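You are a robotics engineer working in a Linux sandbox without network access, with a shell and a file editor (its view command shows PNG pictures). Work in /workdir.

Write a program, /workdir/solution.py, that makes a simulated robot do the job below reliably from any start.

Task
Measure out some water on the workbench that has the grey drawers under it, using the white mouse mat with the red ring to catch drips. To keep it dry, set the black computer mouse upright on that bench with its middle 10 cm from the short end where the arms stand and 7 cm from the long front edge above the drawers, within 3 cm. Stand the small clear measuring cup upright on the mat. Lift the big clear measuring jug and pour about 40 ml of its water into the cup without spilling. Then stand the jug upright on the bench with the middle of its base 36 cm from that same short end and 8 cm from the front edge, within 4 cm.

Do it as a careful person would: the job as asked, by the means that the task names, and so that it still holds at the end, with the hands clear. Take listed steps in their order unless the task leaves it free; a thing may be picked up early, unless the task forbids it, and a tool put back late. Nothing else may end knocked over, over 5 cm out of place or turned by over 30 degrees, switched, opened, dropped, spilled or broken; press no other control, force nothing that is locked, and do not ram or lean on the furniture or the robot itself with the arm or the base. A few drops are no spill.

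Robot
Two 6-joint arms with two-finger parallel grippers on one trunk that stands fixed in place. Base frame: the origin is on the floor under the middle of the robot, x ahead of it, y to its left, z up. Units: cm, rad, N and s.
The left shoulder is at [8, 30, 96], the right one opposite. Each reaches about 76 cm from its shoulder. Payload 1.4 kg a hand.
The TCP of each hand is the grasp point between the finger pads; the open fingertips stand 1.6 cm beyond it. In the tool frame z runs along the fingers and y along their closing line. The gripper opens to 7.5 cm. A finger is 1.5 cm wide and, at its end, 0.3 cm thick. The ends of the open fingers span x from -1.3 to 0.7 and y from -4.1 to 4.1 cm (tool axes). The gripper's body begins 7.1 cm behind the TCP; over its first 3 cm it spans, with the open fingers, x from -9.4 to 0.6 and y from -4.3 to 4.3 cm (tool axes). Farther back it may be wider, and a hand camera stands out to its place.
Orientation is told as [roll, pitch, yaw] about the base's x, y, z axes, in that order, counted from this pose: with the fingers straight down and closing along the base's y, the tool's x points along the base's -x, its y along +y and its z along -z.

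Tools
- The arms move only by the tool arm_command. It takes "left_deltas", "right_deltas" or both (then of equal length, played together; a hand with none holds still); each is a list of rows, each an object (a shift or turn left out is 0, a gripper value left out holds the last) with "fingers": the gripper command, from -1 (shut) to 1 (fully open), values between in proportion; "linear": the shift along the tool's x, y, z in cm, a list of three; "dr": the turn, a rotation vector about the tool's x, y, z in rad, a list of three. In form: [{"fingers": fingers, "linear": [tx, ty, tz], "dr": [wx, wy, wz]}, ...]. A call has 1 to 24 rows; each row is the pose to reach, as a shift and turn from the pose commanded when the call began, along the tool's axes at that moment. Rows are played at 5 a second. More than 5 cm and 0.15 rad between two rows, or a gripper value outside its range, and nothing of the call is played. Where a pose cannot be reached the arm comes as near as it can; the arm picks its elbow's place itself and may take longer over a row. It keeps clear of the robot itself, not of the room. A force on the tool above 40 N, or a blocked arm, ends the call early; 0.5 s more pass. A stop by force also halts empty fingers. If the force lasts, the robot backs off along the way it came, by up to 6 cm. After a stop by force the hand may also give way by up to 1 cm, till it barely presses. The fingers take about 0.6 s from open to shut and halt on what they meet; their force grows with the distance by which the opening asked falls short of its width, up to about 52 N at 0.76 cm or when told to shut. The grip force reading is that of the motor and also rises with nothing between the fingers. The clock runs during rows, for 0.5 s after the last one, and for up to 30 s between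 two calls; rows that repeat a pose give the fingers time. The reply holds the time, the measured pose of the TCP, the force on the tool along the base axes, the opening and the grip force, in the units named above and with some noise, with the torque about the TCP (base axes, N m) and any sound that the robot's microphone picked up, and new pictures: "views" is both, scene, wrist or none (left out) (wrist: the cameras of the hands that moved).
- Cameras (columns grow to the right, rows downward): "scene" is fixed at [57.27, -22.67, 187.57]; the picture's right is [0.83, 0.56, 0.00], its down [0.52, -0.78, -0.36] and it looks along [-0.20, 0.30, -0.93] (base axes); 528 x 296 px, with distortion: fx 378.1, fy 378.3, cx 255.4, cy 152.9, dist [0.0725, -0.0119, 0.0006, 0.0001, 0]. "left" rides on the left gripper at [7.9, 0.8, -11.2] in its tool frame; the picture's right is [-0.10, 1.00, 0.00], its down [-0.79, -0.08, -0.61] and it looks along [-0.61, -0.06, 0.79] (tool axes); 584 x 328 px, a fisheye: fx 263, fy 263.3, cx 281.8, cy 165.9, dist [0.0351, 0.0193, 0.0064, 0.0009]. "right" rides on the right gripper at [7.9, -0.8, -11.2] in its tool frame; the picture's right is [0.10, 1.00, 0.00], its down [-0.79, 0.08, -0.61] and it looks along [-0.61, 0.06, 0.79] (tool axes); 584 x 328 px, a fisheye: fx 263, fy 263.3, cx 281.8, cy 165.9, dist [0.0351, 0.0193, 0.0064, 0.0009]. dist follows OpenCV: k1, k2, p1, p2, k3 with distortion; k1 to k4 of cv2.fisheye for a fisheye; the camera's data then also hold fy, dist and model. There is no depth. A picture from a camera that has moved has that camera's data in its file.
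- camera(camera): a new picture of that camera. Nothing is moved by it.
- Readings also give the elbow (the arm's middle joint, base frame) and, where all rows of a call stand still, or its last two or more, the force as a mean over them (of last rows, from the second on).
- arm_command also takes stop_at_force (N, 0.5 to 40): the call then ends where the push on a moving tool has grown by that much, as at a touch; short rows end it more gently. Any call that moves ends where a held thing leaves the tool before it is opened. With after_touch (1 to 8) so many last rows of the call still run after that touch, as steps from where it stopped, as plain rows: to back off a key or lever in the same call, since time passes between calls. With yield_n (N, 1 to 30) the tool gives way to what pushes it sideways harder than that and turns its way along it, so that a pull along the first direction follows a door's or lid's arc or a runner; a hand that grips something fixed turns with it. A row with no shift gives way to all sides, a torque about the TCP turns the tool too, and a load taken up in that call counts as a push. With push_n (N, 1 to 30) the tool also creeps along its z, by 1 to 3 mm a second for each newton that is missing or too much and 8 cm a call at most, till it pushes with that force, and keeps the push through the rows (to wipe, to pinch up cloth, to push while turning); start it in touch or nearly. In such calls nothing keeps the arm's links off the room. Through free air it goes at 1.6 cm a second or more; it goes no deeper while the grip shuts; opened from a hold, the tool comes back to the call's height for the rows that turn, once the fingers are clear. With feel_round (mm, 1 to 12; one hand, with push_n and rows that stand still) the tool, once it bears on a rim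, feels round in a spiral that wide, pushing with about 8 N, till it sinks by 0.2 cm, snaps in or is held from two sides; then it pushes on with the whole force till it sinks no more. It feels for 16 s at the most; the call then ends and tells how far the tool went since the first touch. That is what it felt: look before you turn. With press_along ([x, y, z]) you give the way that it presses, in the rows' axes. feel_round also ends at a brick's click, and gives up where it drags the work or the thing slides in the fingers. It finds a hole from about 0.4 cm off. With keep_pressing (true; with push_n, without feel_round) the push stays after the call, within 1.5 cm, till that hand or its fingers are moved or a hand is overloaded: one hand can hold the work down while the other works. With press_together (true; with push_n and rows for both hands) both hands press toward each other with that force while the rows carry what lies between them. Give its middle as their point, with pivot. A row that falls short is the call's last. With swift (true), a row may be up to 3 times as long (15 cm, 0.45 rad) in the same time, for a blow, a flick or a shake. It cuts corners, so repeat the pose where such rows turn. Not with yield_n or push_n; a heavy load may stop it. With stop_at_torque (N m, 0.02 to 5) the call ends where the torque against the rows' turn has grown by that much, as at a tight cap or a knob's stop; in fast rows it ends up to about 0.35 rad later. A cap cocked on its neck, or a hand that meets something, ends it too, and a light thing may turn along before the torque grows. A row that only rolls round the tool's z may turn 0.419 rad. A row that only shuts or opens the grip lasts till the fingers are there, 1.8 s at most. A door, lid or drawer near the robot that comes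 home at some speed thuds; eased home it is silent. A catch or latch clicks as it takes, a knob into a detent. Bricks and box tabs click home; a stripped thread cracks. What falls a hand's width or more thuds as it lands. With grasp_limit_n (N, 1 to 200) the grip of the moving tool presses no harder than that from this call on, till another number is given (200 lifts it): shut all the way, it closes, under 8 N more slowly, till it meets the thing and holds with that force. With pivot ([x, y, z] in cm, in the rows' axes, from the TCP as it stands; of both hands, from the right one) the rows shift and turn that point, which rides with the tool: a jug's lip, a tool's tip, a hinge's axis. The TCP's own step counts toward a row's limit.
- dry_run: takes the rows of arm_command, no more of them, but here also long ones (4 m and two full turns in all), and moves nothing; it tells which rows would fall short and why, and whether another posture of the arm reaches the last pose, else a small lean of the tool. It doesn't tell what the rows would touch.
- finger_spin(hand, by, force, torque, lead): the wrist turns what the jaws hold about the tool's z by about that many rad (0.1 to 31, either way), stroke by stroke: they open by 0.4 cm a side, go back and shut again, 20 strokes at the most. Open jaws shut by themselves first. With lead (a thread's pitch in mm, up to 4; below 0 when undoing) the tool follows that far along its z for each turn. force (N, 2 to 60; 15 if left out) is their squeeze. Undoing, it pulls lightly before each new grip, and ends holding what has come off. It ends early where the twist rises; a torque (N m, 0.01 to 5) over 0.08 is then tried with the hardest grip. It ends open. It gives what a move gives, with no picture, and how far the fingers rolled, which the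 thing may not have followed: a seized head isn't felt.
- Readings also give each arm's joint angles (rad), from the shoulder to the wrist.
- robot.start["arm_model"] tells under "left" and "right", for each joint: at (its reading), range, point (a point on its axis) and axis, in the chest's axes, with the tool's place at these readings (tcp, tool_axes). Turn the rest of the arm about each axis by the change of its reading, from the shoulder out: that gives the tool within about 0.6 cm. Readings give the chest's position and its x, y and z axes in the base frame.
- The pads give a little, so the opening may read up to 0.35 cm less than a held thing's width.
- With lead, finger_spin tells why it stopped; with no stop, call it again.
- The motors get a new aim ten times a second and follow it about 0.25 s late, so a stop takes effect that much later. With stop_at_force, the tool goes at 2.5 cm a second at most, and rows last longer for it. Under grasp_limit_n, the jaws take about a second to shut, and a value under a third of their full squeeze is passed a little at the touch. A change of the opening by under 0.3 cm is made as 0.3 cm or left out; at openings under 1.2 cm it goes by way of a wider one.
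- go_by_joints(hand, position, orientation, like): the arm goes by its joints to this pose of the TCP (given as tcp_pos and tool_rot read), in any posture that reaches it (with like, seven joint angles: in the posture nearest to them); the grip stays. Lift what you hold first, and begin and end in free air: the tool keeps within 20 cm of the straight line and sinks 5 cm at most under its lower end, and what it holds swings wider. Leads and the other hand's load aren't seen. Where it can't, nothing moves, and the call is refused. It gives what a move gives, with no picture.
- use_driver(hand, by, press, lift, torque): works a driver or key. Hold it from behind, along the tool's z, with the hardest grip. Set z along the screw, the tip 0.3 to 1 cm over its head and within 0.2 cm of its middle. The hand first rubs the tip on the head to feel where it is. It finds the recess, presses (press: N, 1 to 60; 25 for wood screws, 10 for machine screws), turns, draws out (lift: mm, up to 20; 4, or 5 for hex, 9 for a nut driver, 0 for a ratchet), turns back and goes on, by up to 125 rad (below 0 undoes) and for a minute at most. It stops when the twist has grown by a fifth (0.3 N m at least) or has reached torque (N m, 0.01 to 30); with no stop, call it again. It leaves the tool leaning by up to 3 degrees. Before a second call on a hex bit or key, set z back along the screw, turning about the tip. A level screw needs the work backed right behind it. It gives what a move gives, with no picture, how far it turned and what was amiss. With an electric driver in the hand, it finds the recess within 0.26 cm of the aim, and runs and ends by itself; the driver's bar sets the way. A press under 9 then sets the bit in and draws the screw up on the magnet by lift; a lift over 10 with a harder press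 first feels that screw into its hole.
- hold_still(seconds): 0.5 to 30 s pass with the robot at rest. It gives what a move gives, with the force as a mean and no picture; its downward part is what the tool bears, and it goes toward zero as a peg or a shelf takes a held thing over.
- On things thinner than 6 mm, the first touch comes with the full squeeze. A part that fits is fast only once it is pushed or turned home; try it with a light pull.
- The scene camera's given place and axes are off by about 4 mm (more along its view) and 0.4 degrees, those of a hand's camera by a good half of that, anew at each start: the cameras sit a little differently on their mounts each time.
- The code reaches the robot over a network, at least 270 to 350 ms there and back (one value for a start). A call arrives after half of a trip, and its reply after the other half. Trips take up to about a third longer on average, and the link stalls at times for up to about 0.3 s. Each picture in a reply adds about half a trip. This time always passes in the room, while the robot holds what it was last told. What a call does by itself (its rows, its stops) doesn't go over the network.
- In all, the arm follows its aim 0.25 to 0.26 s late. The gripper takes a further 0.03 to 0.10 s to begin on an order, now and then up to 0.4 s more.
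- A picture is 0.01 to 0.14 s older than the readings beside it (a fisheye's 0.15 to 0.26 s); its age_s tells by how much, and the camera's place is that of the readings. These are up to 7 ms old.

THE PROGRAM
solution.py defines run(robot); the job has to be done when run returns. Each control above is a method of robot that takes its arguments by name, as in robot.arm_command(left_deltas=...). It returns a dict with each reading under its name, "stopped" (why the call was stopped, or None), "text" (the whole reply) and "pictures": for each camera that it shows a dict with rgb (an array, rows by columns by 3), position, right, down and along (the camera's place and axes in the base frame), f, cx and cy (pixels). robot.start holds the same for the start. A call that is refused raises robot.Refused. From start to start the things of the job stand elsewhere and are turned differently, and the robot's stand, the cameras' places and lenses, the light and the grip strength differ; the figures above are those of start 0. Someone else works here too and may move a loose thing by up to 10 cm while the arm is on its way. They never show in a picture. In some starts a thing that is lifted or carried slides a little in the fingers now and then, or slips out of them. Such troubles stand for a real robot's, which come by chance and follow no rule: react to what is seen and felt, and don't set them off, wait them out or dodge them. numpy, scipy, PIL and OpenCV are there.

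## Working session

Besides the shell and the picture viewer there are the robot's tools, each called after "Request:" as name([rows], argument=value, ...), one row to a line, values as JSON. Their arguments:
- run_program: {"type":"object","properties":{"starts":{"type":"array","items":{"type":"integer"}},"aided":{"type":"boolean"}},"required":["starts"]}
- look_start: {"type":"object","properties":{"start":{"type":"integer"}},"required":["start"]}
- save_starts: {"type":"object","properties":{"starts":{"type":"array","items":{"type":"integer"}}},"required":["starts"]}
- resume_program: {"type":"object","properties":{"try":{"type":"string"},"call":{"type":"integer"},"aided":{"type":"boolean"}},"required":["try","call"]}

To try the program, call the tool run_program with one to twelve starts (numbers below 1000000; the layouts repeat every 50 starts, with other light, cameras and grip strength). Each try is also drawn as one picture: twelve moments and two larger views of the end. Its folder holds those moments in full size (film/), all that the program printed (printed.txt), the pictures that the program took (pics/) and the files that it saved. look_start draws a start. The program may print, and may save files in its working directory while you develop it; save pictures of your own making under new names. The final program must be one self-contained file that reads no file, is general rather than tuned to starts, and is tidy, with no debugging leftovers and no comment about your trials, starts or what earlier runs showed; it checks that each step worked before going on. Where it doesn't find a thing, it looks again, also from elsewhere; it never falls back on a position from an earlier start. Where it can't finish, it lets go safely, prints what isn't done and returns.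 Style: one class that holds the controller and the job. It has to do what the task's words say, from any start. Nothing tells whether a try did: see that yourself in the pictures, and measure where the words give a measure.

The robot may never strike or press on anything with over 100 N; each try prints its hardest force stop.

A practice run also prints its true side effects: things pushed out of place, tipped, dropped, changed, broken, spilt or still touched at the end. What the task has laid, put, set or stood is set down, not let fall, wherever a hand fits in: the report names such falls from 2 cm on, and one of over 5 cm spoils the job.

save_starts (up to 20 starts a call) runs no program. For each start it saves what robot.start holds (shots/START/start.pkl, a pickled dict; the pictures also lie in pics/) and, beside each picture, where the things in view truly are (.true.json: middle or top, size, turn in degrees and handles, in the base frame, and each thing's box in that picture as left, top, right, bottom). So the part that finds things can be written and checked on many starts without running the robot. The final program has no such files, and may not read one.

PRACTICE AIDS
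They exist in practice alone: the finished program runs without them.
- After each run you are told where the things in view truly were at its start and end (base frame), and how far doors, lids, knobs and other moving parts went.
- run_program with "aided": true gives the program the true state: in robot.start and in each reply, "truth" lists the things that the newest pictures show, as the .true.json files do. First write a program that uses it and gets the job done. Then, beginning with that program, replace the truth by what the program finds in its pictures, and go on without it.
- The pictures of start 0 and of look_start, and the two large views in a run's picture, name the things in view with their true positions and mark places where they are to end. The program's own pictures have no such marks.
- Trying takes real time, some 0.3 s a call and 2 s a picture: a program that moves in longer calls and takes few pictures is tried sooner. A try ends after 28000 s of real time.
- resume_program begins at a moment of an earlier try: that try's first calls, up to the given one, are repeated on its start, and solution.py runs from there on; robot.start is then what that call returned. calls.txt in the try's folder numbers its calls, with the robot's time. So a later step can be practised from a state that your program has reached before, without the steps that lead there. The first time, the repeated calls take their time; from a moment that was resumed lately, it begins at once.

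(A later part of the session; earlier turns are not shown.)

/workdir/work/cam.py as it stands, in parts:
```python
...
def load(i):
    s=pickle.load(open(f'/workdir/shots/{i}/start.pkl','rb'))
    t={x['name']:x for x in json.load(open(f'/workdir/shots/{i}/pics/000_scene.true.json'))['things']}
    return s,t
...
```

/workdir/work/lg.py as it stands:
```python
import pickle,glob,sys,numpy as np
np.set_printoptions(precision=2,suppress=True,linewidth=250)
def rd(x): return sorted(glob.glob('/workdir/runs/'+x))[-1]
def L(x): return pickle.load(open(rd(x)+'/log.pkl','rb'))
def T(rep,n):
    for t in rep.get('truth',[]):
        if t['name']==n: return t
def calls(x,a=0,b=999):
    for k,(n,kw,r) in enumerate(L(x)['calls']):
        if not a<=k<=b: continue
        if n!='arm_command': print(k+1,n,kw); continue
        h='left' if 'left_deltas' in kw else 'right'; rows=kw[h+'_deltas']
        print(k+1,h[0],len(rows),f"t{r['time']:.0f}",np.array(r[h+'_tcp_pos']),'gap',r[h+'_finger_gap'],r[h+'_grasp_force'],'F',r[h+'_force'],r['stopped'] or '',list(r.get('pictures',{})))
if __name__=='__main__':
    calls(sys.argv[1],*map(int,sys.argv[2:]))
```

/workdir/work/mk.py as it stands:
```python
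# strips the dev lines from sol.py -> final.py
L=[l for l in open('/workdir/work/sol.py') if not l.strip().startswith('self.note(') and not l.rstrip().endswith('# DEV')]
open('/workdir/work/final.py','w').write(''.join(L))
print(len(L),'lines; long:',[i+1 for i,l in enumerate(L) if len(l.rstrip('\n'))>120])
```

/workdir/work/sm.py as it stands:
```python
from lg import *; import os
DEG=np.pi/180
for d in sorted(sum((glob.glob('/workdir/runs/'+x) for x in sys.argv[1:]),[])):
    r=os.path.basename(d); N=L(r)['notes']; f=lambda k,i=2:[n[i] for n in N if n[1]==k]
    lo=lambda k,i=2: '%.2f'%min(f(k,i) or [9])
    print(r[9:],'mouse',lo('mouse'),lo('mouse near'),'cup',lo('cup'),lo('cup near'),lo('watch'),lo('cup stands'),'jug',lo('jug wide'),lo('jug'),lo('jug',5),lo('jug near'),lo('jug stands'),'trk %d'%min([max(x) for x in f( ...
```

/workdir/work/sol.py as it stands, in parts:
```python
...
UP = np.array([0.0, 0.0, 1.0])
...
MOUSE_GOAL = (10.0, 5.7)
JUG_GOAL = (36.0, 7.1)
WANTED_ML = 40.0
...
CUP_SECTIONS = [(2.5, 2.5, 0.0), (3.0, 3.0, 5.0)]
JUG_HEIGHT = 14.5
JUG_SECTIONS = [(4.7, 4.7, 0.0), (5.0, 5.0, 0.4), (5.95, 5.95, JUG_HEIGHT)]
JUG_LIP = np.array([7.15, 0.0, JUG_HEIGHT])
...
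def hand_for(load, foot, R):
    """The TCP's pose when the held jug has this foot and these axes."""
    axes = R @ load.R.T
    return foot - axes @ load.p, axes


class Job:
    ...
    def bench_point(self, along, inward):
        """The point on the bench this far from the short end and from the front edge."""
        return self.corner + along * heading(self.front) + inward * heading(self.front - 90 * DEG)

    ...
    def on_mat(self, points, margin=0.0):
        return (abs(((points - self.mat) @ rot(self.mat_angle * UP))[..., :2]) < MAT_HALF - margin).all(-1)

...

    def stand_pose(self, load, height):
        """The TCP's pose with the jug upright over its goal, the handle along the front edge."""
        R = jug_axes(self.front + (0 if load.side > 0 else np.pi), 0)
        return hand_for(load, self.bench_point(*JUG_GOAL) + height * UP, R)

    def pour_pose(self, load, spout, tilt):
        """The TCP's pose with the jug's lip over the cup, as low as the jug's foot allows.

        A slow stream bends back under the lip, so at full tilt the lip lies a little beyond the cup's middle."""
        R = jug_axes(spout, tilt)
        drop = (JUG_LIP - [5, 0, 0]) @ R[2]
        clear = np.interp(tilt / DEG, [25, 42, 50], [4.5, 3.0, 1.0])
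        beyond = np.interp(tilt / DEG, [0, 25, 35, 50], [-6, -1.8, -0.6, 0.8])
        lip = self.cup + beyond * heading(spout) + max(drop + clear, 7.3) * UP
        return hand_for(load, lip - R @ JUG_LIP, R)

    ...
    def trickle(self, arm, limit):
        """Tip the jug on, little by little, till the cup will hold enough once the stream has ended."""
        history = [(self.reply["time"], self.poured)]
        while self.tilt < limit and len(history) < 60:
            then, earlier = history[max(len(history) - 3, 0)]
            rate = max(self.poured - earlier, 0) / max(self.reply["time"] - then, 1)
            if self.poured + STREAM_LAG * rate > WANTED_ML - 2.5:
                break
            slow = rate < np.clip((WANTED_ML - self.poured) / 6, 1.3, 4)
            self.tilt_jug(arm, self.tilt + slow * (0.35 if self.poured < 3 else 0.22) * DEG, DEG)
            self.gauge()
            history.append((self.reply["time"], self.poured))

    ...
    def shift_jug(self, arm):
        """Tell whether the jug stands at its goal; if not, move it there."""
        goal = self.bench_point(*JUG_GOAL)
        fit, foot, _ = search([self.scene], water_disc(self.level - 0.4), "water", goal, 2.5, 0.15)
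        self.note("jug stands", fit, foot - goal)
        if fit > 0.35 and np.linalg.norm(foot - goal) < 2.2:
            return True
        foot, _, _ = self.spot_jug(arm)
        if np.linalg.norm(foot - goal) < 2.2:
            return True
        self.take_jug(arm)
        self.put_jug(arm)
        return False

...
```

```bash
cd /workdir/work; python - <<'EOF'
from lg import *; import os,json
DEG=np.pi/180
h=lambda a:np.array([np.cos(a*DEG),np.sin(a*DEG)])
for d in sorted(glob.glob('/workdir/runs/02[012]_*')):
    r=os.path.basename(d); G=L(r); s=int(r.split('start')[1])%50
    J=[T(c[2],'measuring jug') for c in G['calls'] if T(c[2],'measuring jug')][-1]; M=[T(c[2],'mouse pad') for c in G['calls'] if T(c[2],'mouse pad')][-1]; mo=[T(c[2],'computer mouse') for c in G['calls'] if T(c[2],'computer mouse')][-1]
    ax=np.array(J['centre'][:2])-1.5*h(J['yaw']); c=np.array([20.5,0.7-7.1*(s in(4,22,39))]); o=ax-M['centre'][:2]
    print(r,'yaw',J['yaw'],'tilt',J['tilt'],J['foot_top_z'],'bench',np.array([(ax-c)@h(45),(ax-c)@h(-45)]),'mat',M['yaw'],np.abs([o@h(M['yaw']),o@h(M['yaw']+90)])-[11.85,9.35],'mouse',np.array([(mo['centre'][:2]-c)@h(45),(mo['centre'][:2]-c)@h(-45)]))
print(sorted({(tuple(t['centre'][:2]),t['yaw']) for s in range(50) for t in json.load(open(f'/workdir/shots/{s}/pics/000_scene.true.json'))['things'] if t['name']=='mouse pad'}))
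EOF
```

```text
020_start15 yaw -135.0 tilt 2 [91.8, 107.1] bench [36.57  9.62] mat -115.0 [ 3.99 -0.82] mouse [9.69 8.13]
020_start17 yaw 42.0 tilt 2 [91.7, 107.0] bench [35.63  8.9 ] mat -115.0 [3.3  0.27] mouse [9.4  8.13]
020_start27 yaw 36.0 tilt 0 [92.0, 106.5] bench [41.79  6.98] mat -115.0 [ 9.8  -0.12] mouse [9.9 8.2]
020_start39 yaw -135.0 tilt 2 [91.8, 107.1] bench [36.08  9.55] mat -115.0 [ 3.51 -0.49] mouse [9.69 8.13]
020_start46 yaw 43.0 tilt 2 [91.7, 107.0] bench [35.48  9.21] mat -115.0 [3.15 0.07] mouse [9.62 7.78]
020_start8 yaw -134.0 tilt 2 [91.8, 107.1] bench [36.57  9.17] mat -115.0 [ 4.1 -0.3] mouse [10.11  8.13]
021_start10 yaw -132.0 tilt 2 [91.8, 107.1] bench [36.15  9.68] mat -115.0 [ 3.52 -0.64] mouse [9.69 8.41]
021_start20 yaw -132.0 tilt 2 [91.8, 107.0] bench [36.22  8.48] mat -115.0 [4.   0.47] mouse [9.97 8.41]
021_start27 yaw 45.0 tilt 2 [91.8, 107.0] bench [35.84  8.63] mat -115.0 [3.59 0.46] mouse [9.76 8.06]
021_start3 yaw 45.0 tilt 2 [91.7, 107.0] bench [35.91  9.12] mat -115.0 [ 3.49 -0.03] mouse [9.97 8.27]
022_start101 yaw -134.0 tilt 2 [91.8, 107.1] bench [36.43  9.45] mat -115.0 [ 3.91 -0.61] mouse [9.83 7.71]
022_start102 yaw -135.0 tilt 2 [91.8, 107.1] bench [36.5   9.26] mat -115.0 [ 4.   -0.37] mouse [10.04  8.77]
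022_start106 yaw 47.0 tilt 2 [91.8, 107.0] bench [35.91  8.89] mat -115.0 [3.57 0.18] mouse [9.62 7.92]
022_start107 yaw -135.0 tilt 2 [91.8, 107.1] bench [36.01  9.33] mat -115.0 [ 3.51 -0.27] mouse [9.83 8.27]
022_start109 yaw -136.0 tilt 2 [91.8, 107.1] bench [36.57  9.64] mat -115.0 [ 3.94 -0.75] mouse [10.18  8.34]
022_start111 yaw -135.0 tilt 2 [91.8, 107.0] bench [36.71  9.33] mat -115.0 [ 4.18 -0.51] mouse [9.9 8.2]
022_start113 yaw -135.0 tilt 2 [91.9, 107.1] bench [36.71 10.18] mat -115.0 [ 3.89 -1.31] mouse [9.76 8.06]
022_start137 yaw 42.0 tilt 2 [91.8, 107.0] bench [35.91  8.76] mat -115.0 [3.61 0.31] mouse [9.76 8.06]
022_start142 yaw 45.0 tilt 2 [91.8, 107.0] bench [36.33  8.98] mat -115.0 [ 3.94 -0.05] mouse [9.9  8.06]
022_start148 yaw 43.0 tilt 2 [91.8, 107.0] bench [36.4   8.72] mat -115.0 [4.14 0.09] mouse [10.04  8.2 ]
[((54.2, -5.3), -115.0), ((54.2, 1.8), -115.0)]
```

View /workdir/runs/025_start214/film.png

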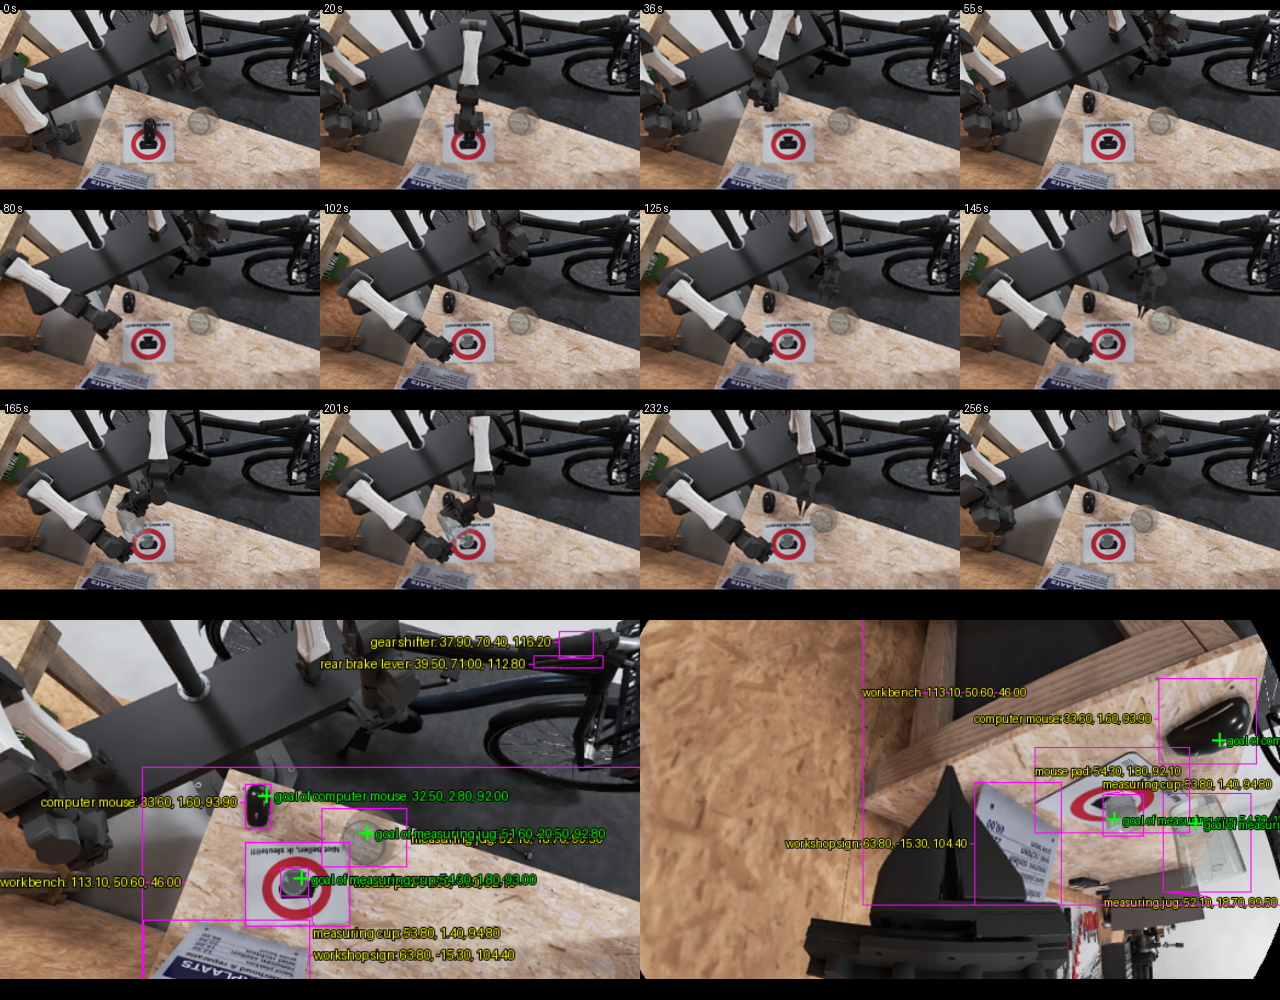

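```bash
cd /workdir/work; grep -h "jug stands" ../runs/022*/notes.txt; python - <<'EOF'
s=open('sol.py').read()
def rep(a,b):
    global s
    assert s.count(a)==1,(s.count(a),a); s=s.replace(a,b)
rep('JUG_GOAL = (36.0, 7.1)','JUG_GOAL = (36.0, 6.7)')
rep('''    def stand_pose(self, load, height):
''','''    def jug_goal(self):
        """The jug's goal, shifted a little along the front edge where its base would else rest on the mat."""
        spots = [self.bench_point(JUG_GOAL[0] + shift, JUG_GOAL[1]) for shift in np.linspace(0, 1.8, 19)]
        return next((spot for spot in spots if not self.on_mat(spot, -JUG_BASE - 0.4)), spots[-1])

    def stand_pose(self, load, height):
''')
rep('hand_for(load, self.bench_point(*JUG_GOAL) + height * UP, R)','hand_for(load, self.jug_goal() + height * UP, R)')
rep('goal = self.bench_point(*JUG_GOAL)\n','goal = self.jug_goal()\n')
rep('''JUG_HEIGHT = 14.5
JUG_SECTIONS = [(4.7, 4.7, 0.0), (5.0, 5.0, 0.4), (5.95, 5.95, JUG_HEIGHT)]''','''JUG_BASE = 5.0
JUG_HEIGHT = 14.5
JUG_SECTIONS = [(4.7, 4.7, 0.0), (JUG_BASE, JUG_BASE, 0.4), (5.95, 5.95, JUG_HEIGHT)]''')
rep('(JUG_LIP - [5, 0, 0])','(JUG_LIP - [JUG_BASE, 0, 0])')
rep('fit > 0.35 and np.linalg.norm(foot - goal) < 2.2','fit > 0.35 and np.linalg.norm(foot - goal) < 1.7')
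rep('if np.linalg.norm(foot - goal) < 2.2','if np.linalg.norm(foot - goal) < 1.7')
rep('WANTED_ML - 2.5','WANTED_ML - 1.5')
open('sol.py','w').write(s)
EOF
python mk.py
cat > en.py <<'EOF'
from lg import *; import os
DEG=np.pi/180
h=lambda a:np.array([np.cos(a*DEG),np.sin(a*DEG)])
for d in sorted(sum((glob.glob('/workdir/runs/'+x) for x in sys.argv[1:]),[])):
    r=os.path.basename(d); G=L(r); s=int(r.split('start')[1])%50
    J,M,mo,C=([T(c[2],n) for c in G['calls'] if T(c[2],n)][-1] for n in('measuring jug','mouse pad','computer mouse','measuring cup'))
    ax=np.array(J['centre'][:2])-1.5*h(J['yaw']); c=np.array([20.5,0.7-7.1*(s in(4,22,39))]); o=ax-M['centre'][:2]; b=lambda p:np.array([(p-c)@h(45),(p-c)@h(-45)])
    print(r,'yaw',J['yaw'],'tilt',J['tilt'],'jug-mark',b(ax)-[36,8],'clear %.1f'%(abs(o@h(M['yaw']))-11.85),'mouse-mark',b(mo['centre'][:2])-[10,7],'cup',np.array(C['centre'][:2])-M['centre'][:2])
EOF
printf "import sys; sys.path.insert(0,'/workdir/work'); import wrap\ndef run(robot): wrap.go(robot)\n" > devsol.py; cp devsol.py ../solution.py
```

```text
202 t300 jug stands 0.80 [ 0.8 -0.1  0. ]
170 t245 jug stands 0.85 [0.8 0.2 0. ]
158 t242 jug stands 0.78 [0.35 0.05 0.  ]
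168 t243 jug stands 0.80 [ 0.35 -0.25  0.  ]
161 t242 jug stands 0.97 [ 0.65 -0.1   0.  ]
196 t278 jug stands 0.78 [0.95 0.35 0.  ]
172 t249 jug stands 0.88 [ 1.25 -0.1   0.  ]
162 t243 jug stands 0.85 [0.05 0.35 0.  ]
167 t255 jug stands 0.84 [0.35 0.2  0.  ]
167 t260 jug stands 0.82 [0.35 0.5  0.  ]
1211 lines; long: []
```

Request:
run_program(starts=[319,321,323,324,325,326,328,329,330,312], aided=true)

```text
start 319: the program ran to its end; ended at 292 s after 195 calls; force stops 0; side effects: none; picture: runs/026_start319/film.png
truly, at the start (base frame, cm): computer mouse middle [49.6, 4.9, 94.2], turned -117.0 degrees; workbench right end top [36.1, 4.9, 92.0], turned -135.0 degrees; measuring cup middle [37.8, -9.1, 94.5], turned 14.0 degrees; mouse pad middle [54.2, 1.8, 92.1], turned -115.0 degrees; measuring jug middle [59.8, 29.4, 99.2], turned -141.0 degrees; workbench middle [113.1, 50.6, 46.0], turned -135.0 degrees; workshop sign middle [63.8, -15.3, 104.4], turned -132.0 degrees; top chest drawer middle [75.7, 22.4, 73.7], slid to 0.0 (shut 0.0, open 38.0); vice handle middle [-4.0, -50.6, 96.1], turned to 3960.0 degrees (shut 0.0, open 6300.0); second chest drawer middle [75.7, 22.4, 67.6], slid to 0.0 (shut 0.0, open 38.0)
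truly, at the end (base frame, cm): computer mouse middle [33.6, 1.9, 93.9], turned -120.0 degrees; workbench right end top [36.1, 4.9, 92.0], turned -135.0 degrees; measuring cup middle [54.0, 1.3, 94.8], turned 2.0 degrees; mouse pad middle [54.2, 1.8, 92.1], turned -115.0 degrees; measuring jug middle [52.8, 19.6, 99.2], turned -137.0 degrees; workbench middle [113.1, 50.6, 46.0], turned -135.0 degrees; workshop sign middle [63.8, -15.3, 104.4], turned -132.0 degrees; vice handle middle [-4.0, -50.6, 96.1], turned to 3960.0 degrees (shut 0.0, open 6300.0)
truly, parts that move: top chest drawer slides from 0 (shut) to 380 (open) mm: 0 at the start, 0 to 0 on the way, 0 at the end; vice handle turns from 0 (shut) to 6300 (open) degrees: 3960 at the start, 3960 to 3960 on the way, 3960 at the end; second chest drawer slides from 0 (shut) to 380 (open) mm: 0 at the start, 0 to 0 on the way, 0 at the end; rear brake lever turns from 0 (shut) to 13 (open) degrees: -0 at the start, -0 to -0 on the way, -0 at the end; gear shifter turns from 0 (shut) to 60 (open) degrees: 0 at the start, 0 to 0 on the way, 0 at the end
Done: about 38 ml are in the cup.

start 321: the program ran to its end; ended at 494 s after 301 calls; force stops 0; side effects: none; picture: runs/026_start321/film.png
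truly, at the start (base frame, cm): computer mouse middle [49.6, 4.9, 94.2], turned -117.0 degrees; workbench right end top [36.1, 4.9, 92.0], turned -135.0 degrees; measuring cup middle [38.9, -13.4, 94.5], turned 22.0 degrees; mouse pad middle [54.2, 1.8, 92.1], turned -115.0 degrees; measuring jug middle [58.1, 27.1, 99.2], turned -132.0 degrees; workbench middle [113.1, 50.6, 46.0], turned -135.0 degrees; degreaser can middle [60.1, -26.5, 101.4], turned -75.0 degrees; workshop sign middle [63.8, -15.3, 104.4], turned -132.0 degrees
truly, at the end (base frame, cm): computer mouse middle [33.4, 1.7, 93.9], turned -120.0 degrees; workbench right end top [36.1, 4.9, 92.0], turned -135.0 degrees; measuring cup middle [54.2, 0.8, 94.8], turned 22.0 degrees; mouse pad middle [54.4, 1.2, 92.1], turned -115.0 degrees; measuring jug middle [52.5, 20.2, 99.2], turned -138.0 degrees; workbench middle [113.1, 50.6, 46.0], turned -135.0 degrees; degreaser can middle [60.1, -26.5, 101.4], turned -75.0 degrees; workshop sign middle [63.8, -15.3, 104.4], turned -132.0 degrees; gear shifter middle [37.9, 70.4, 116.2], turned to 0.0 degrees (shut 0.0, open 60.0); rear brake lever middle [39.5, 71.0, 112.8], turned to -0.0 degrees (shut 0.0, open 13.0)
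truly, parts that move: gear shifter turns from 0 (shut) to 60 (open) degrees: 0 at the start, 0 to 0 on the way, 0 at the end; rear brake lever turns from 0 (shut) to 13 (open) degrees: -0 at the start, -0 to -0 on the way, -0 at the end; top chest drawer slides from 0 (shut) to 380 (open) mm: 0 at the start, 0 to 0 on the way, 0 at the end; second chest drawer slides from 0 (shut) to 380 (open) mm: 0 at the start, 0 to 0 on the way, 0 at the end
Done: about 41 ml are in the cup.

start 323: the program ran to its end; ended at 269 s after 184 calls; force stops 0; side effects: none; picture: runs/026_start323/film.png
truly, at the start (base frame, cm): computer mouse middle [49.6, 4.9, 94.2], turned -117.0 degrees; workbench right end top [36.1, 4.9, 92.0], turned -135.0 degrees; measuring cup middle [40.5, -11.8, 94.5], turned -26.0 degrees; mouse pad middle [54.2, 1.8, 92.1], turned -115.0 degrees; measuring jug middle [56.2, 25.1, 99.2], turned -135.0 degrees; workbench middle [113.1, 50.6, 46.0], turned -135.0 degrees; workshop sign middle [63.8, -15.3, 104.4], turned -132.0 degrees
truly, at the end (base frame, cm): computer mouse middle [33.3, 2.2, 93.9], turned -117.0 degrees; workbench right end top [36.1, 4.9, 92.0], turned -135.0 degrees; measuring cup middle [53.8, 1.5, 94.8], turned -25.0 degrees; mouse pad middle [54.3, 1.8, 92.1], turned -115.0 degrees; measuring jug middle [52.8, 20.4, 99.2], turned -133.0 degrees; workbench middle [113.1, 50.6, 46.0], turned -135.0 degrees; workshop sign middle [63.8, -15.3, 104.4], turned -132.0 degrees
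truly, parts that move: top chest drawer slides from 0 (shut) to 380 (open) mm: 0 at the start, 0 to 0 on the way, 0 at the end; second chest drawer slides from 0 (shut) to 380 (open) mm: 0 at the start, 0 to 0 on the way, 0 at the end; gear shifter turns from 0 (shut) to 60 (open) degrees: 0 at the start, 0 to 0 on the way, 0 at the end; rear brake lever turns from 0 (shut) to 13 (open) degrees: -0 at the start, -0 to -0 on the way, -0 at the end
Done: about 44 ml are in the cup.

start 324: the program ran to its end; ended at 302 s after 203 calls; force stops 0; side effects: none; picture: runs/026_start324/film.png
truly, at the start (base frame, cm): computer mouse middle [49.6, 4.9, 94.2], turned -117.0 degrees; workbench right end top [36.1, 4.9, 92.0], turned -135.0 degrees; measuring cup middle [41.9, -12.7, 94.5], turned 141.0 degrees; mouse pad middle [54.2, 1.8, 92.1], turned -115.0 degrees; measuring jug middle [56.2, 25.1, 99.2], turned -135.0 degrees; workbench middle [113.1, 50.6, 46.0], turned -135.0 degrees; workshop sign middle [63.8, -15.3, 104.4], turned -132.0 degrees
truly, at the end (base frame, cm): computer mouse middle [33.7, 1.8, 93.9], turned -116.0 degrees; workbench right end top [36.1, 4.9, 92.0], turned -135.0 degrees; measuring cup middle [54.0, 1.7, 94.8], turned 140.0 degrees; mouse pad middle [54.3, 1.8, 92.1], turned -115.0 degrees; measuring jug middle [53.2, 20.6, 99.2], turned -134.0 degrees; workbench middle [113.1, 50.6, 46.0], turned -135.0 degrees; degreaser can middle [60.1, -26.5, 101.4], turned -75.0 degrees; workshop sign middle [63.8, -15.3, 104.4], turned -132.0 degrees
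truly, parts that move: top chest drawer slides from 0 (shut) to 380 (open) mm: 0 at the start, 0 to 0 on the way, 0 at the end; second chest drawer slides from 0 (shut) to 380 (open) mm: 0 at the start, 0 to 0 on the way, 0 at the end; gear shifter turns from 0 (shut) to 60 (open) degrees: 0 at the start, 0 to 0 on the way, 0 at the end; rear brake lever turns from 0 (shut) to 13 (open) degrees: -0 at the start, -0 to -0 on the way, -0 at the end
Done: about 42 ml are in the cup.

start 325: the program ran to its end; ended at 271 s after 180 calls; force stops 0; side effects: none; picture: runs/026_start325/film.png
truly, at the start (base frame, cm): computer mouse middle [49.6, 4.9, 94.2], turned -117.0 degrees; workbench right end top [36.1, 4.9, 92.0], turned -135.0 degrees; measuring cup middle [38.0, -7.1, 94.5], turned -130.0 degrees; mouse pad middle [54.2, 1.8, 92.1], turned -115.0 degrees; measuring jug middle [56.2, 25.1, 99.2], turned -135.0 degrees; workbench middle [113.1, 50.6, 46.0], turned -135.0 degrees; workshop sign middle [63.8, -15.3, 104.4], turned -132.0 degrees
truly, at the end (base frame, cm): computer mouse middle [33.4, 1.7, 93.9], turned -117.0 degrees; workbench right end top [36.1, 4.9, 92.0], turned -135.0 degrees; measuring cup middle [54.5, 1.2, 94.8], turned -141.0 degrees; mouse pad middle [54.3, 1.8, 92.1], turned -115.0 degrees; measuring jug middle [52.7, 20.2, 99.2], turned -135.0 degrees; workbench middle [113.1, 50.6, 46.0], turned -135.0 degrees; degreaser can middle [60.1, -26.5, 101.4], turned -75.0 degrees; workshop sign middle [63.8, -15.3, 104.4], turned -132.0 degrees
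truly, parts that move: top chest drawer slides from 0 (shut) to 380 (open) mm: 0 at the start, 0 to 0 on the way, 0 at the end; second chest drawer slides from 0 (shut) to 380 (open) mm: 0 at the start, 0 to 0 on the way, 0 at the end; rear brake lever turns from 0 (shut) to 13 (open) degrees: -0 at the start, -0 to -0 on the way, -0 at the end; gear shifter turns from 0 (shut) to 60 (open) degrees: 0 at the start, 0 to 0 on the way, 0 at the end
Done: about 38 ml are in the cup.

start 326: the program ran to its end; ended at 288 s after 185 calls; force stops 0; side effects: none; picture: runs/026_start326/film.png
truly, at the start (base frame, cm): computer mouse middle [49.6, 4.9, 94.2], turned -117.0 degrees; workbench right end top [36.1, 4.9, 92.0], turned -135.0 degrees; measuring cup middle [41.0, -14.8, 94.5], turned 18.0 degrees; mouse pad middle [54.2, 1.8, 92.1], turned -115.0 degrees; measuring jug middle [56.2, 25.1, 99.2], turned -135.0 degrees; workbench middle [113.1, 50.6, 46.0], turned -135.0 degrees; workshop sign middle [63.8, -15.3, 104.4], turned -132.0 degrees
truly, at the end (base frame, cm): computer mouse middle [33.3, 1.9, 93.9], turned -117.0 degrees; workbench right end top [36.1, 4.9, 92.0], turned -135.0 degrees; measuring cup middle [54.0, 1.6, 94.8], turned 16.0 degrees; mouse pad middle [54.3, 1.8, 92.1], turned -115.0 degrees; measuring jug middle [52.7, 20.3, 99.2], turned -133.0 degrees; workbench middle [113.1, 50.6, 46.0], turned -135.0 degrees; degreaser can middle [60.1, -26.5, 101.4], turned -75.0 degrees; workshop sign middle [63.8, -15.3, 104.4], turned -132.0 degrees
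truly, parts that move: top chest drawer slides from 0 (shut) to 380 (open) mm: 0 at the start, 0 to 0 on the way, 0 at the end; second chest drawer slides from 0 (shut) to 380 (open) mm: 0 at the start, 0 to 0 on the way, 0 at the end; rear brake lever turns from 0 (shut) to 13 (open) degrees: -0 at the start, -0 to -0 on the way, -0 at the end; gear shifter turns from 0 (shut) to 60 (open) degrees: 0 at the start, 0 to 0 on the way, 0 at the end
Done: about 39 ml are in the cup.

start 328: the program ran to its end; ended at 249 s after 172 calls; force stops 0; side effects: none; picture: runs/026_start328/film.png
truly, at the start (base frame, cm): computer mouse middle [49.6, 4.9, 94.2], turned -117.0 degrees; workbench right end top [36.1, 4.9, 92.0], turned -135.0 degrees; measuring cup middle [38.3, -8.3, 94.5], turned -147.0 degrees; mouse pad middle [54.2, 1.8, 92.1], turned -115.0 degrees; measuring jug middle [56.2, 25.1, 99.2], turned -135.0 degrees; workbench middle [113.1, 50.6, 46.0], turned -135.0 degrees; degreaser can middle [60.1, -26.5, 101.4], turned -75.0 degrees; workshop sign middle [63.8, -15.3, 104.4], turned -132.0 degrees
truly, at the end (base frame, cm): computer mouse middle [33.2, 1.7, 93.9], turned -116.0 degrees; workbench right end top [36.1, 4.9, 92.0], turned -135.0 degrees; measuring cup middle [53.7, 1.6, 94.8], turned -146.0 degrees; mouse pad middle [54.2, 1.8, 92.1], turned -115.0 degrees; measuring jug middle [52.7, 20.1, 99.2], turned -133.0 degrees; workbench middle [113.1, 50.6, 46.0], turned -135.0 degrees; degreaser can middle [60.1, -26.5, 101.4], turned -75.0 degrees; workshop sign middle [63.8, -15.3, 104.4], turned -132.0 degrees
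truly, parts that move: top chest drawer slides from 0 (shut) to 380 (open) mm: 0 at the start, 0 to 0 on the way, 0 at the end; second chest drawer slides from 0 (shut) to 380 (open) mm: 0 at the start, 0 to 0 on the way, 0 at the end; gear shifter turns from 0 (shut) to 60 (open) degrees: 0 at the start, 0 to 0 on the way, 0 at the end; rear brake lever turns from 0 (shut) to 13 (open) degrees: -0 at the start, -0 to -0 on the way, -0 at the end
Done: about 42 ml are in the cup.

start 329: the program ran to its end; ended at 255 s after 180 calls; force stops 0; side effects: none; picture: runs/026_start329/film.png
truly, at the start (base frame, cm): computer mouse middle [49.6, 4.9, 94.2], turned -117.0 degrees; workbench right end top [36.1, 4.9, 92.0], turned -135.0 degrees; measuring cup middle [43.6, -15.1, 94.5], turned -153.0 degrees; mouse pad middle [54.2, 1.8, 92.1], turned -115.0 degrees; measuring jug middle [57.7, 27.4, 99.2], turned -125.0 degrees; workbench middle [113.1, 50.6, 46.0], turned -135.0 degrees; degreaser can middle [60.1, -26.5, 101.4], turned -75.0 degrees; workshop sign middle [63.8, -15.3, 104.4], turned -132.0 degrees
truly, at the end (base frame, cm): computer mouse middle [33.2, 2.1, 93.9], turned -117.0 degrees; workbench right end top [36.1, 4.9, 92.0], turned -135.0 degrees; measuring cup middle [54.1, 1.3, 94.8], turned -153.0 degrees; mouse pad middle [54.3, 1.8, 92.1], turned -115.0 degrees; measuring jug middle [53.2, 20.2, 99.2], turned -130.0 degrees; workbench middle [113.1, 50.6, 46.0], turned -135.0 degrees; degreaser can middle [60.1, -26.5, 101.4], turned -75.0 degrees; workshop sign middle [63.8, -15.3, 104.4], turned -132.0 degrees
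truly, parts that move: top chest drawer slides from 0 (shut) to 380 (open) mm: 0 at the start, 0 to 0 on the way, 0 at the end; second chest drawer slides from 0 (shut) to 380 (open) mm: 0 at the start, 0 to 0 on the way, 0 at the end; rear brake lever turns from 0 (shut) to 13 (open) degrees: -0 at the start, -0 to -0 on the way, -0 at the end; gear shifter turns from 0 (shut) to 60 (open) degrees: 0 at the start, 0 to 0 on the way, 0 at the end
Done: about 41 ml are in the cup.

start 330: the program ran to its end; ended at 266 s after 178 calls; force stops 0; side effects: none; picture: runs/026_start330/film.png
truly, at the start (base frame, cm): computer mouse middle [49.6, 4.9, 94.2], turned -117.0 degrees; workbench right end top [36.1, 4.9, 92.0], turned -135.0 degrees; measuring cup middle [37.5, -8.3, 94.5], turned 51.0 degrees; mouse pad middle [54.2, 1.8, 92.1], turned -115.0 degrees; measuring jug middle [61.9, 30.6, 99.2], turned 39.0 degrees; workbench middle [113.1, 50.6, 46.0], turned -135.0 degrees; workshop sign middle [63.8, -15.3, 104.4], turned -132.0 degrees; top chest drawer middle [75.7, 22.4, 73.7], slid to 0.0 (shut 0.0, open 38.0); second chest drawer middle [75.7, 22.4, 67.6], slid to 0.0 (shut 0.0, open 38.0)
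truly, at the end (base frame, cm): computer mouse middle [33.4, 1.8, 93.9], turned -116.0 degrees; workbench right end top [36.1, 4.9, 92.0], turned -135.0 degrees; measuring cup middle [54.3, 1.9, 94.8], turned 47.0 degrees; mouse pad middle [54.2, 1.7, 92.1], turned -115.0 degrees; measuring jug middle [54.5, 22.0, 99.2], turned 45.0 degrees; workbench middle [113.1, 50.6, 46.0], turned -135.0 degrees; degreaser can middle [60.1, -26.5, 101.4], turned -75.0 degrees; workshop sign middle [63.8, -15.3, 104.4], turned -132.0 degrees; gear shifter middle [37.9, 70.4, 116.2], turned to 0.0 degrees (shut 0.0, open 60.0); rear brake lever middle [39.5, 71.0, 112.8], turned to -0.0 degrees (shut 0.0, open 13.0)
truly, parts that move: top chest drawer slides from 0 (shut) to 380 (open) mm: 0 at the start, 0 to 0 on the way, 0 at the end; second chest drawer slides from 0 (shut) to 380 (open) mm: 0 at the start, 0 to 0 on the way, 0 at the end; gear shifter turns from 0 (shut) to 60 (open) degrees: 0 at the start, 0 to 0 on the way, 0 at the end; rear brake lever turns from 0 (shut) to 13 (open) degrees: -0 at the start, -0 to -0 on the way, -0 at the end; third chest drawer slides from 0 (shut) to 380 (open) mm: 0 at the start, 0 to 0 on the way, 0 at the end
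Done: about 38 ml are in the cup.

start 312: the program ran to its end; ended at 259 s after 171 calls; force stops 0; side effects: none; picture: runs/026_start312/film.png
truly, at the start (base frame, cm): computer mouse middle [49.6, 4.9, 94.2], turned -117.0 degrees; workbench right end top [36.1, 4.9, 92.0], turned -135.0 degrees; measuring cup middle [45.5, -16.3, 94.5], turned 5.0 degrees; mouse pad middle [54.2, 1.8, 92.1], turned -115.0 degrees; measuring jug middle [61.6, 31.0, 99.2], turned 43.0 degrees; workbench middle [113.1, 50.6, 46.0], turned -135.0 degrees; degreaser can middle [60.1, -26.5, 101.4], turned -75.0 degrees; top chest drawer middle [75.7, 22.4, 73.7], slid to 0.0 (shut 0.0, open 38.0); workshop sign middle [63.8, -15.3, 104.4], turned -132.0 degrees; second chest drawer middle [75.7, 22.4, 67.6], slid to 0.0 (shut 0.0, open 38.0)
truly, at the end (base frame, cm): computer mouse middle [33.4, 1.9, 93.9], turned -117.0 degrees; workbench right end top [36.1, 4.9, 92.0], turned -135.0 degrees; measuring cup middle [53.8, 1.3, 94.8], turned 5.0 degrees; mouse pad middle [54.2, 1.8, 92.1], turned -115.0 degrees; measuring jug middle [54.4, 22.0, 99.2], turned 44.0 degrees; workbench middle [113.1, 50.6, 46.0], turned -135.0 degrees; degreaser can middle [60.1, -26.5, 101.4], turned -75.0 degrees; workshop sign middle [63.8, -15.3, 104.4], turned -132.0 degrees; gear shifter middle [37.9, 70.4, 116.2], turned to 0.0 degrees (shut 0.0, open 60.0); rear brake lever middle [39.5, 71.0, 112.8], turned to -0.0 degrees (shut 0.0, open 13.0)
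truly, parts that move: top chest drawer slides from 0 (shut) to 380 (open) mm: 0 at the start, 0 to 0 on the way, 0 at the end; second chest drawer slides from 0 (shut) to 380 (open) mm: 0 at the start, 0 to 0 on the way, 0 at the end; gear shifter turns from 0 (shut) to 60 (open) degrees: 0 at the start, 0 to 0 on the way, 0 at the end; rear brake lever turns from 0 (shut) to 13 (open) degrees: -0 at the start, -0 to -0 on the way, -0 at the end; third chest drawer slides from 0 (shut) to 380 (open) mm: 0 at the start, 0 to 0 on the way, 0 at the end
Done: about 41 ml are in the cup.
```

```bash
cd /workdir/work; python en.py '026_*'; python sm.py '026_*'; grep -v "look \|gauge\|cup stands\| mat \|jug near" ../runs/026_start321/notes.txt | cut -c1-170
```

```text
026_start312 yaw 44.0 tilt 0 jug-mark [1.53 0.88] clear 5.1 mouse-mark [-0.03  1.27] cup [-0.4 -0.5]
026_start319 yaw -137.0 tilt 0 jug-mark [1.7  1.53] clear 5.1 mouse-mark [0.11 1.41] cup [-0.2 -0.5]
026_start321 yaw -138.0 tilt 0 jug-mark [1.91 0.92] clear 5.9 mouse-mark [-0.17  1.41] cup [-0.2 -0.4]
026_start323 yaw -133.0 tilt 0 jug-mark [2.27 0.86] clear 5.8 mouse-mark [0.11 0.99] cup [-0.5 -0.3]
026_start324 yaw -134.0 tilt 0 jug-mark [2.69 1.02] clear 6.1 mouse-mark [0.11 1.56] cup [-0.3 -0.1]
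026_start325 yaw -135.0 tilt 0 jug-mark [2.06 0.98] clear 5.6 mouse-mark [-0.17  1.41] cup [ 0.2 -0.6]
026_start326 yaw -133.0 tilt 0 jug-mark [2.13 0.86] clear 5.7 mouse-mark [-0.1  1.2] cup [-0.3 -0.2]
026_start328 yaw -133.0 tilt 0 jug-mark [1.99 1.  ] clear 5.5 mouse-mark [-0.31  1.27] cup [-0.5 -0.2]
026_start329 yaw -130.0 tilt 0 jug-mark [2.41 1.2 ] clear 5.8 mouse-mark [-0.03  0.99] cup [-0.2 -0.5]
026_start330 yaw 45.0 tilt 0 jug-mark [1.6  0.98] clear 5.3 mouse-mark [-0.1   1.34] cup [0.1 0.2]
312 mouse 0.32 0.46 cup 0.47 0.48 0.48 0.48 jug 0.70 0.99 0.31 0.61 0.73 trk 66 agree 99 miss 0.0 [41.] []
319 mouse 0.36 0.45 cup 0.38 -0.10 0.51 0.41 jug 0.52 0.95 0.47 0.52 0.80 trk 39 agree 104 miss 0.0 [31. 38.] ['the cup is not where i']
321 mouse 0.34 0.44 cup 0.45 0.43 0.48 0.47 jug 0.43 0.96 0.14 0.48 0.72 trk 33 agree 62 miss 0.0 [41.] ['the jug has slid in th', 'the jug has slid in th', 'the jug is not where i']
323 mouse 0.36 0.47 cup 0.43 0.49 0.48 0.40 jug 0.70 0.79 0.22 0.81 0.84 trk 45 agree 88 miss 0.0 [44.] []
324 mouse 0.35 0.47 cup 0.55 0.50 0.50 0.47 jug 0.64 0.91 0.30 0.74 0.84 trk 54 agree 105 miss 0.0 [42.] []
325 mouse 0.35 0.46 cup 0.32 0.32 0.38 0.24 jug 0.40 0.84 0.31 0.45 0.80 trk 25 agree 78 miss 4.4 [33. 38.] []
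326 mouse 0.33 0.43 cup 0.42 -0.26 0.43 0.44 jug 0.65 0.84 0.26 0.75 0.70 trk 42 agree 82 miss 0.0 [39.] ['the cup is not where i']
328 mouse 0.37 0.48 cup 0.38 0.49 0.50 0.50 jug 0.80 1.00 0.26 0.82 0.92 trk 45 agree 117 miss 0.0 [42.] []
329 mouse 0.33 0.46 cup 0.46 0.51 0.48 0.46 jug 0.61 0.84 0.32 0.60 0.67 trk 47 agree 107 miss 0.0 [41.] []
330 mouse 0.36 0.45 cup 0.35 0.39 0.44 0.44 jug 0.66 0.94 0.18 0.73 0.80 trk 72 agree 70 miss 0.0 [38.] []
5 t7 mouse 0.34 [48.8   4.94 92.3 ] -24.00
7 t12 mouse 0.35 [48.65  5.14 92.3 ] -21.00
9 t16 mouse near 0.44 [0.  0.2 0. ]
16 t29 taken 5.56 [ 0.15 -0.03  2.2 ]
25 t43 put 5.56 [ 0.1  -0.25  2.33] 2.20
31 t53 mouse 0.51 [32.8   1.59 92.  ] -30.00
38 t65 cup 0.45 [ 38.32 -13.55  92.  ] None   
38 t65 cup way 26.97 26.97 35.00 0.00
41 t71 cup near 0.43 [0.1 0.  0. ]
47 t82 taken 5.83 [0.23 0.07 3.2 ]
56 t97 put 5.83 [0.13 0.15 3.43] 3.20
62 t108 watch 0.48 [53.55  1.45 92.3 ] [-0.1 -0.2  0. ] 0.61 [ 1.35 -0.15  0.  ] 
69 t116 jug wide 0.64 [58.34 28.01 92.  ]  
75 t128 jug 0.99 [58.34 28.01 92.  ] 5.10 0.19 -121.50   
75 t128 grip plan 74 3 6.63
88 t151 jug taken 0.88 [53.57 19.62 98.62] 
96 t162 track 0.00 [79. 29. 26. 71. 80. 77. 61.] [-0.09  0.8  -0.63] [8.78 1.62 3.74]     
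96 t162 brim 54.25 10.50
101 t175 track 32.25 [21. 24. 15. 20. 33. 29. 21.] [-0.49  1.18 -1.08] [9.23 1.47 2.93]     
101 t175 trouble the jug has slid in the fingers RuntimeError
105 t185 track 0.00 [48. 35. 41. 43. 70. 72. 42.] [-0.42  1.01 -0.66] [11.04  0.84  5.86]     
114 t200 jug put [47.14 13.55 99.37]  [-0.04  0.51  0.69 -0.65 -0.15  0.65]
124 t218 jug wide 0.43 [52.94 20.81 92.  ]  
130 t230 jug 0.97 [52.94 21.01 92.  ] 5.30 0.22 -137.00   
130 t230 grip plan 74 3 6.63
138 t245 jug taken 0.97 [46.15 14.27 98.89] 
146 t256 track 0.00 [70. 19. 66. 68. 64. 41. 44.] [-0.29  0.54 -2.01] [-0.01  0.44  3.97]     
146 t256 trouble the jug has slid in the fingers RuntimeError
150 t260 track 0.00 [83. 19. 65. 79. 78. 53. 22.] [-0.37  0.87 -1.85] [0.31 1.19 2.08]     
158 t274 jug put [ 47.19  13.69 100.36]  [-0.14  0.55 -0.34  1.43 -0.18 -0.16]
169 t292 jug wide 0.78 [52.94 21.41 92.  ]  
176 t305 jug 0.98 [52.84 21.11 92.  ] 5.30 0.14 -88.50   
176 t305 grip plan 74 3 6.63
179 t313 trouble the jug is not where it was RuntimeError
189 t331 jug wide 0.44 [51.74 20.21 92.  ]  
195 t343 jug 0.96 [51.24 20.71 92.  ] 5.40 0.21 -91.00   
195 t343 grip plan 74 3 6.63
204 t361 jug taken 0.88 [51.47 10.97 98.89] 
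212 t376 track 0.00 [85. 26. 63. 82. 86. 67. 31.] [-0.64  0.64 -0.22] [2.97 1.79 3.65]     
212 t376 brim 53.25 10.50
217 t388 track 31.25 [42. 18. 35. 36. 40. 32. 22.] [-0.54  0.54 -0.48] [2.18 1.19 2.29]     
220 t392 track 42.25 [38. 37. 32. 33. 31. 36. 18.] [-0.34  0.34 -0.54] [3.28 1.39 4.02]     
224 t396 track 48.25 [29. 12. 40. 31. 38. 35. 29.] [-0.4   0.85 -0.17] [0.35 0.85 0.41]     
228 t402 empty  [53.55  1.45 92.3 ]
274 t443 calm 41.00
278 t454 track 0.00 [47. 12. 23. 20. 36. 45. 24.] [-0.76  1.51 -0.41] [11.69  0.86  6.44]     
284 t468 jug put [47.54 13.16 99.09]  [ 0.01  0.73  0.51 -0.17 -0.09  0.64]
294 t483 jug stands 0.72 [-0.1   0.05  0.  ]
297 t486 mouse 0.51 [32.8   1.59 92.  ] -30.00
```

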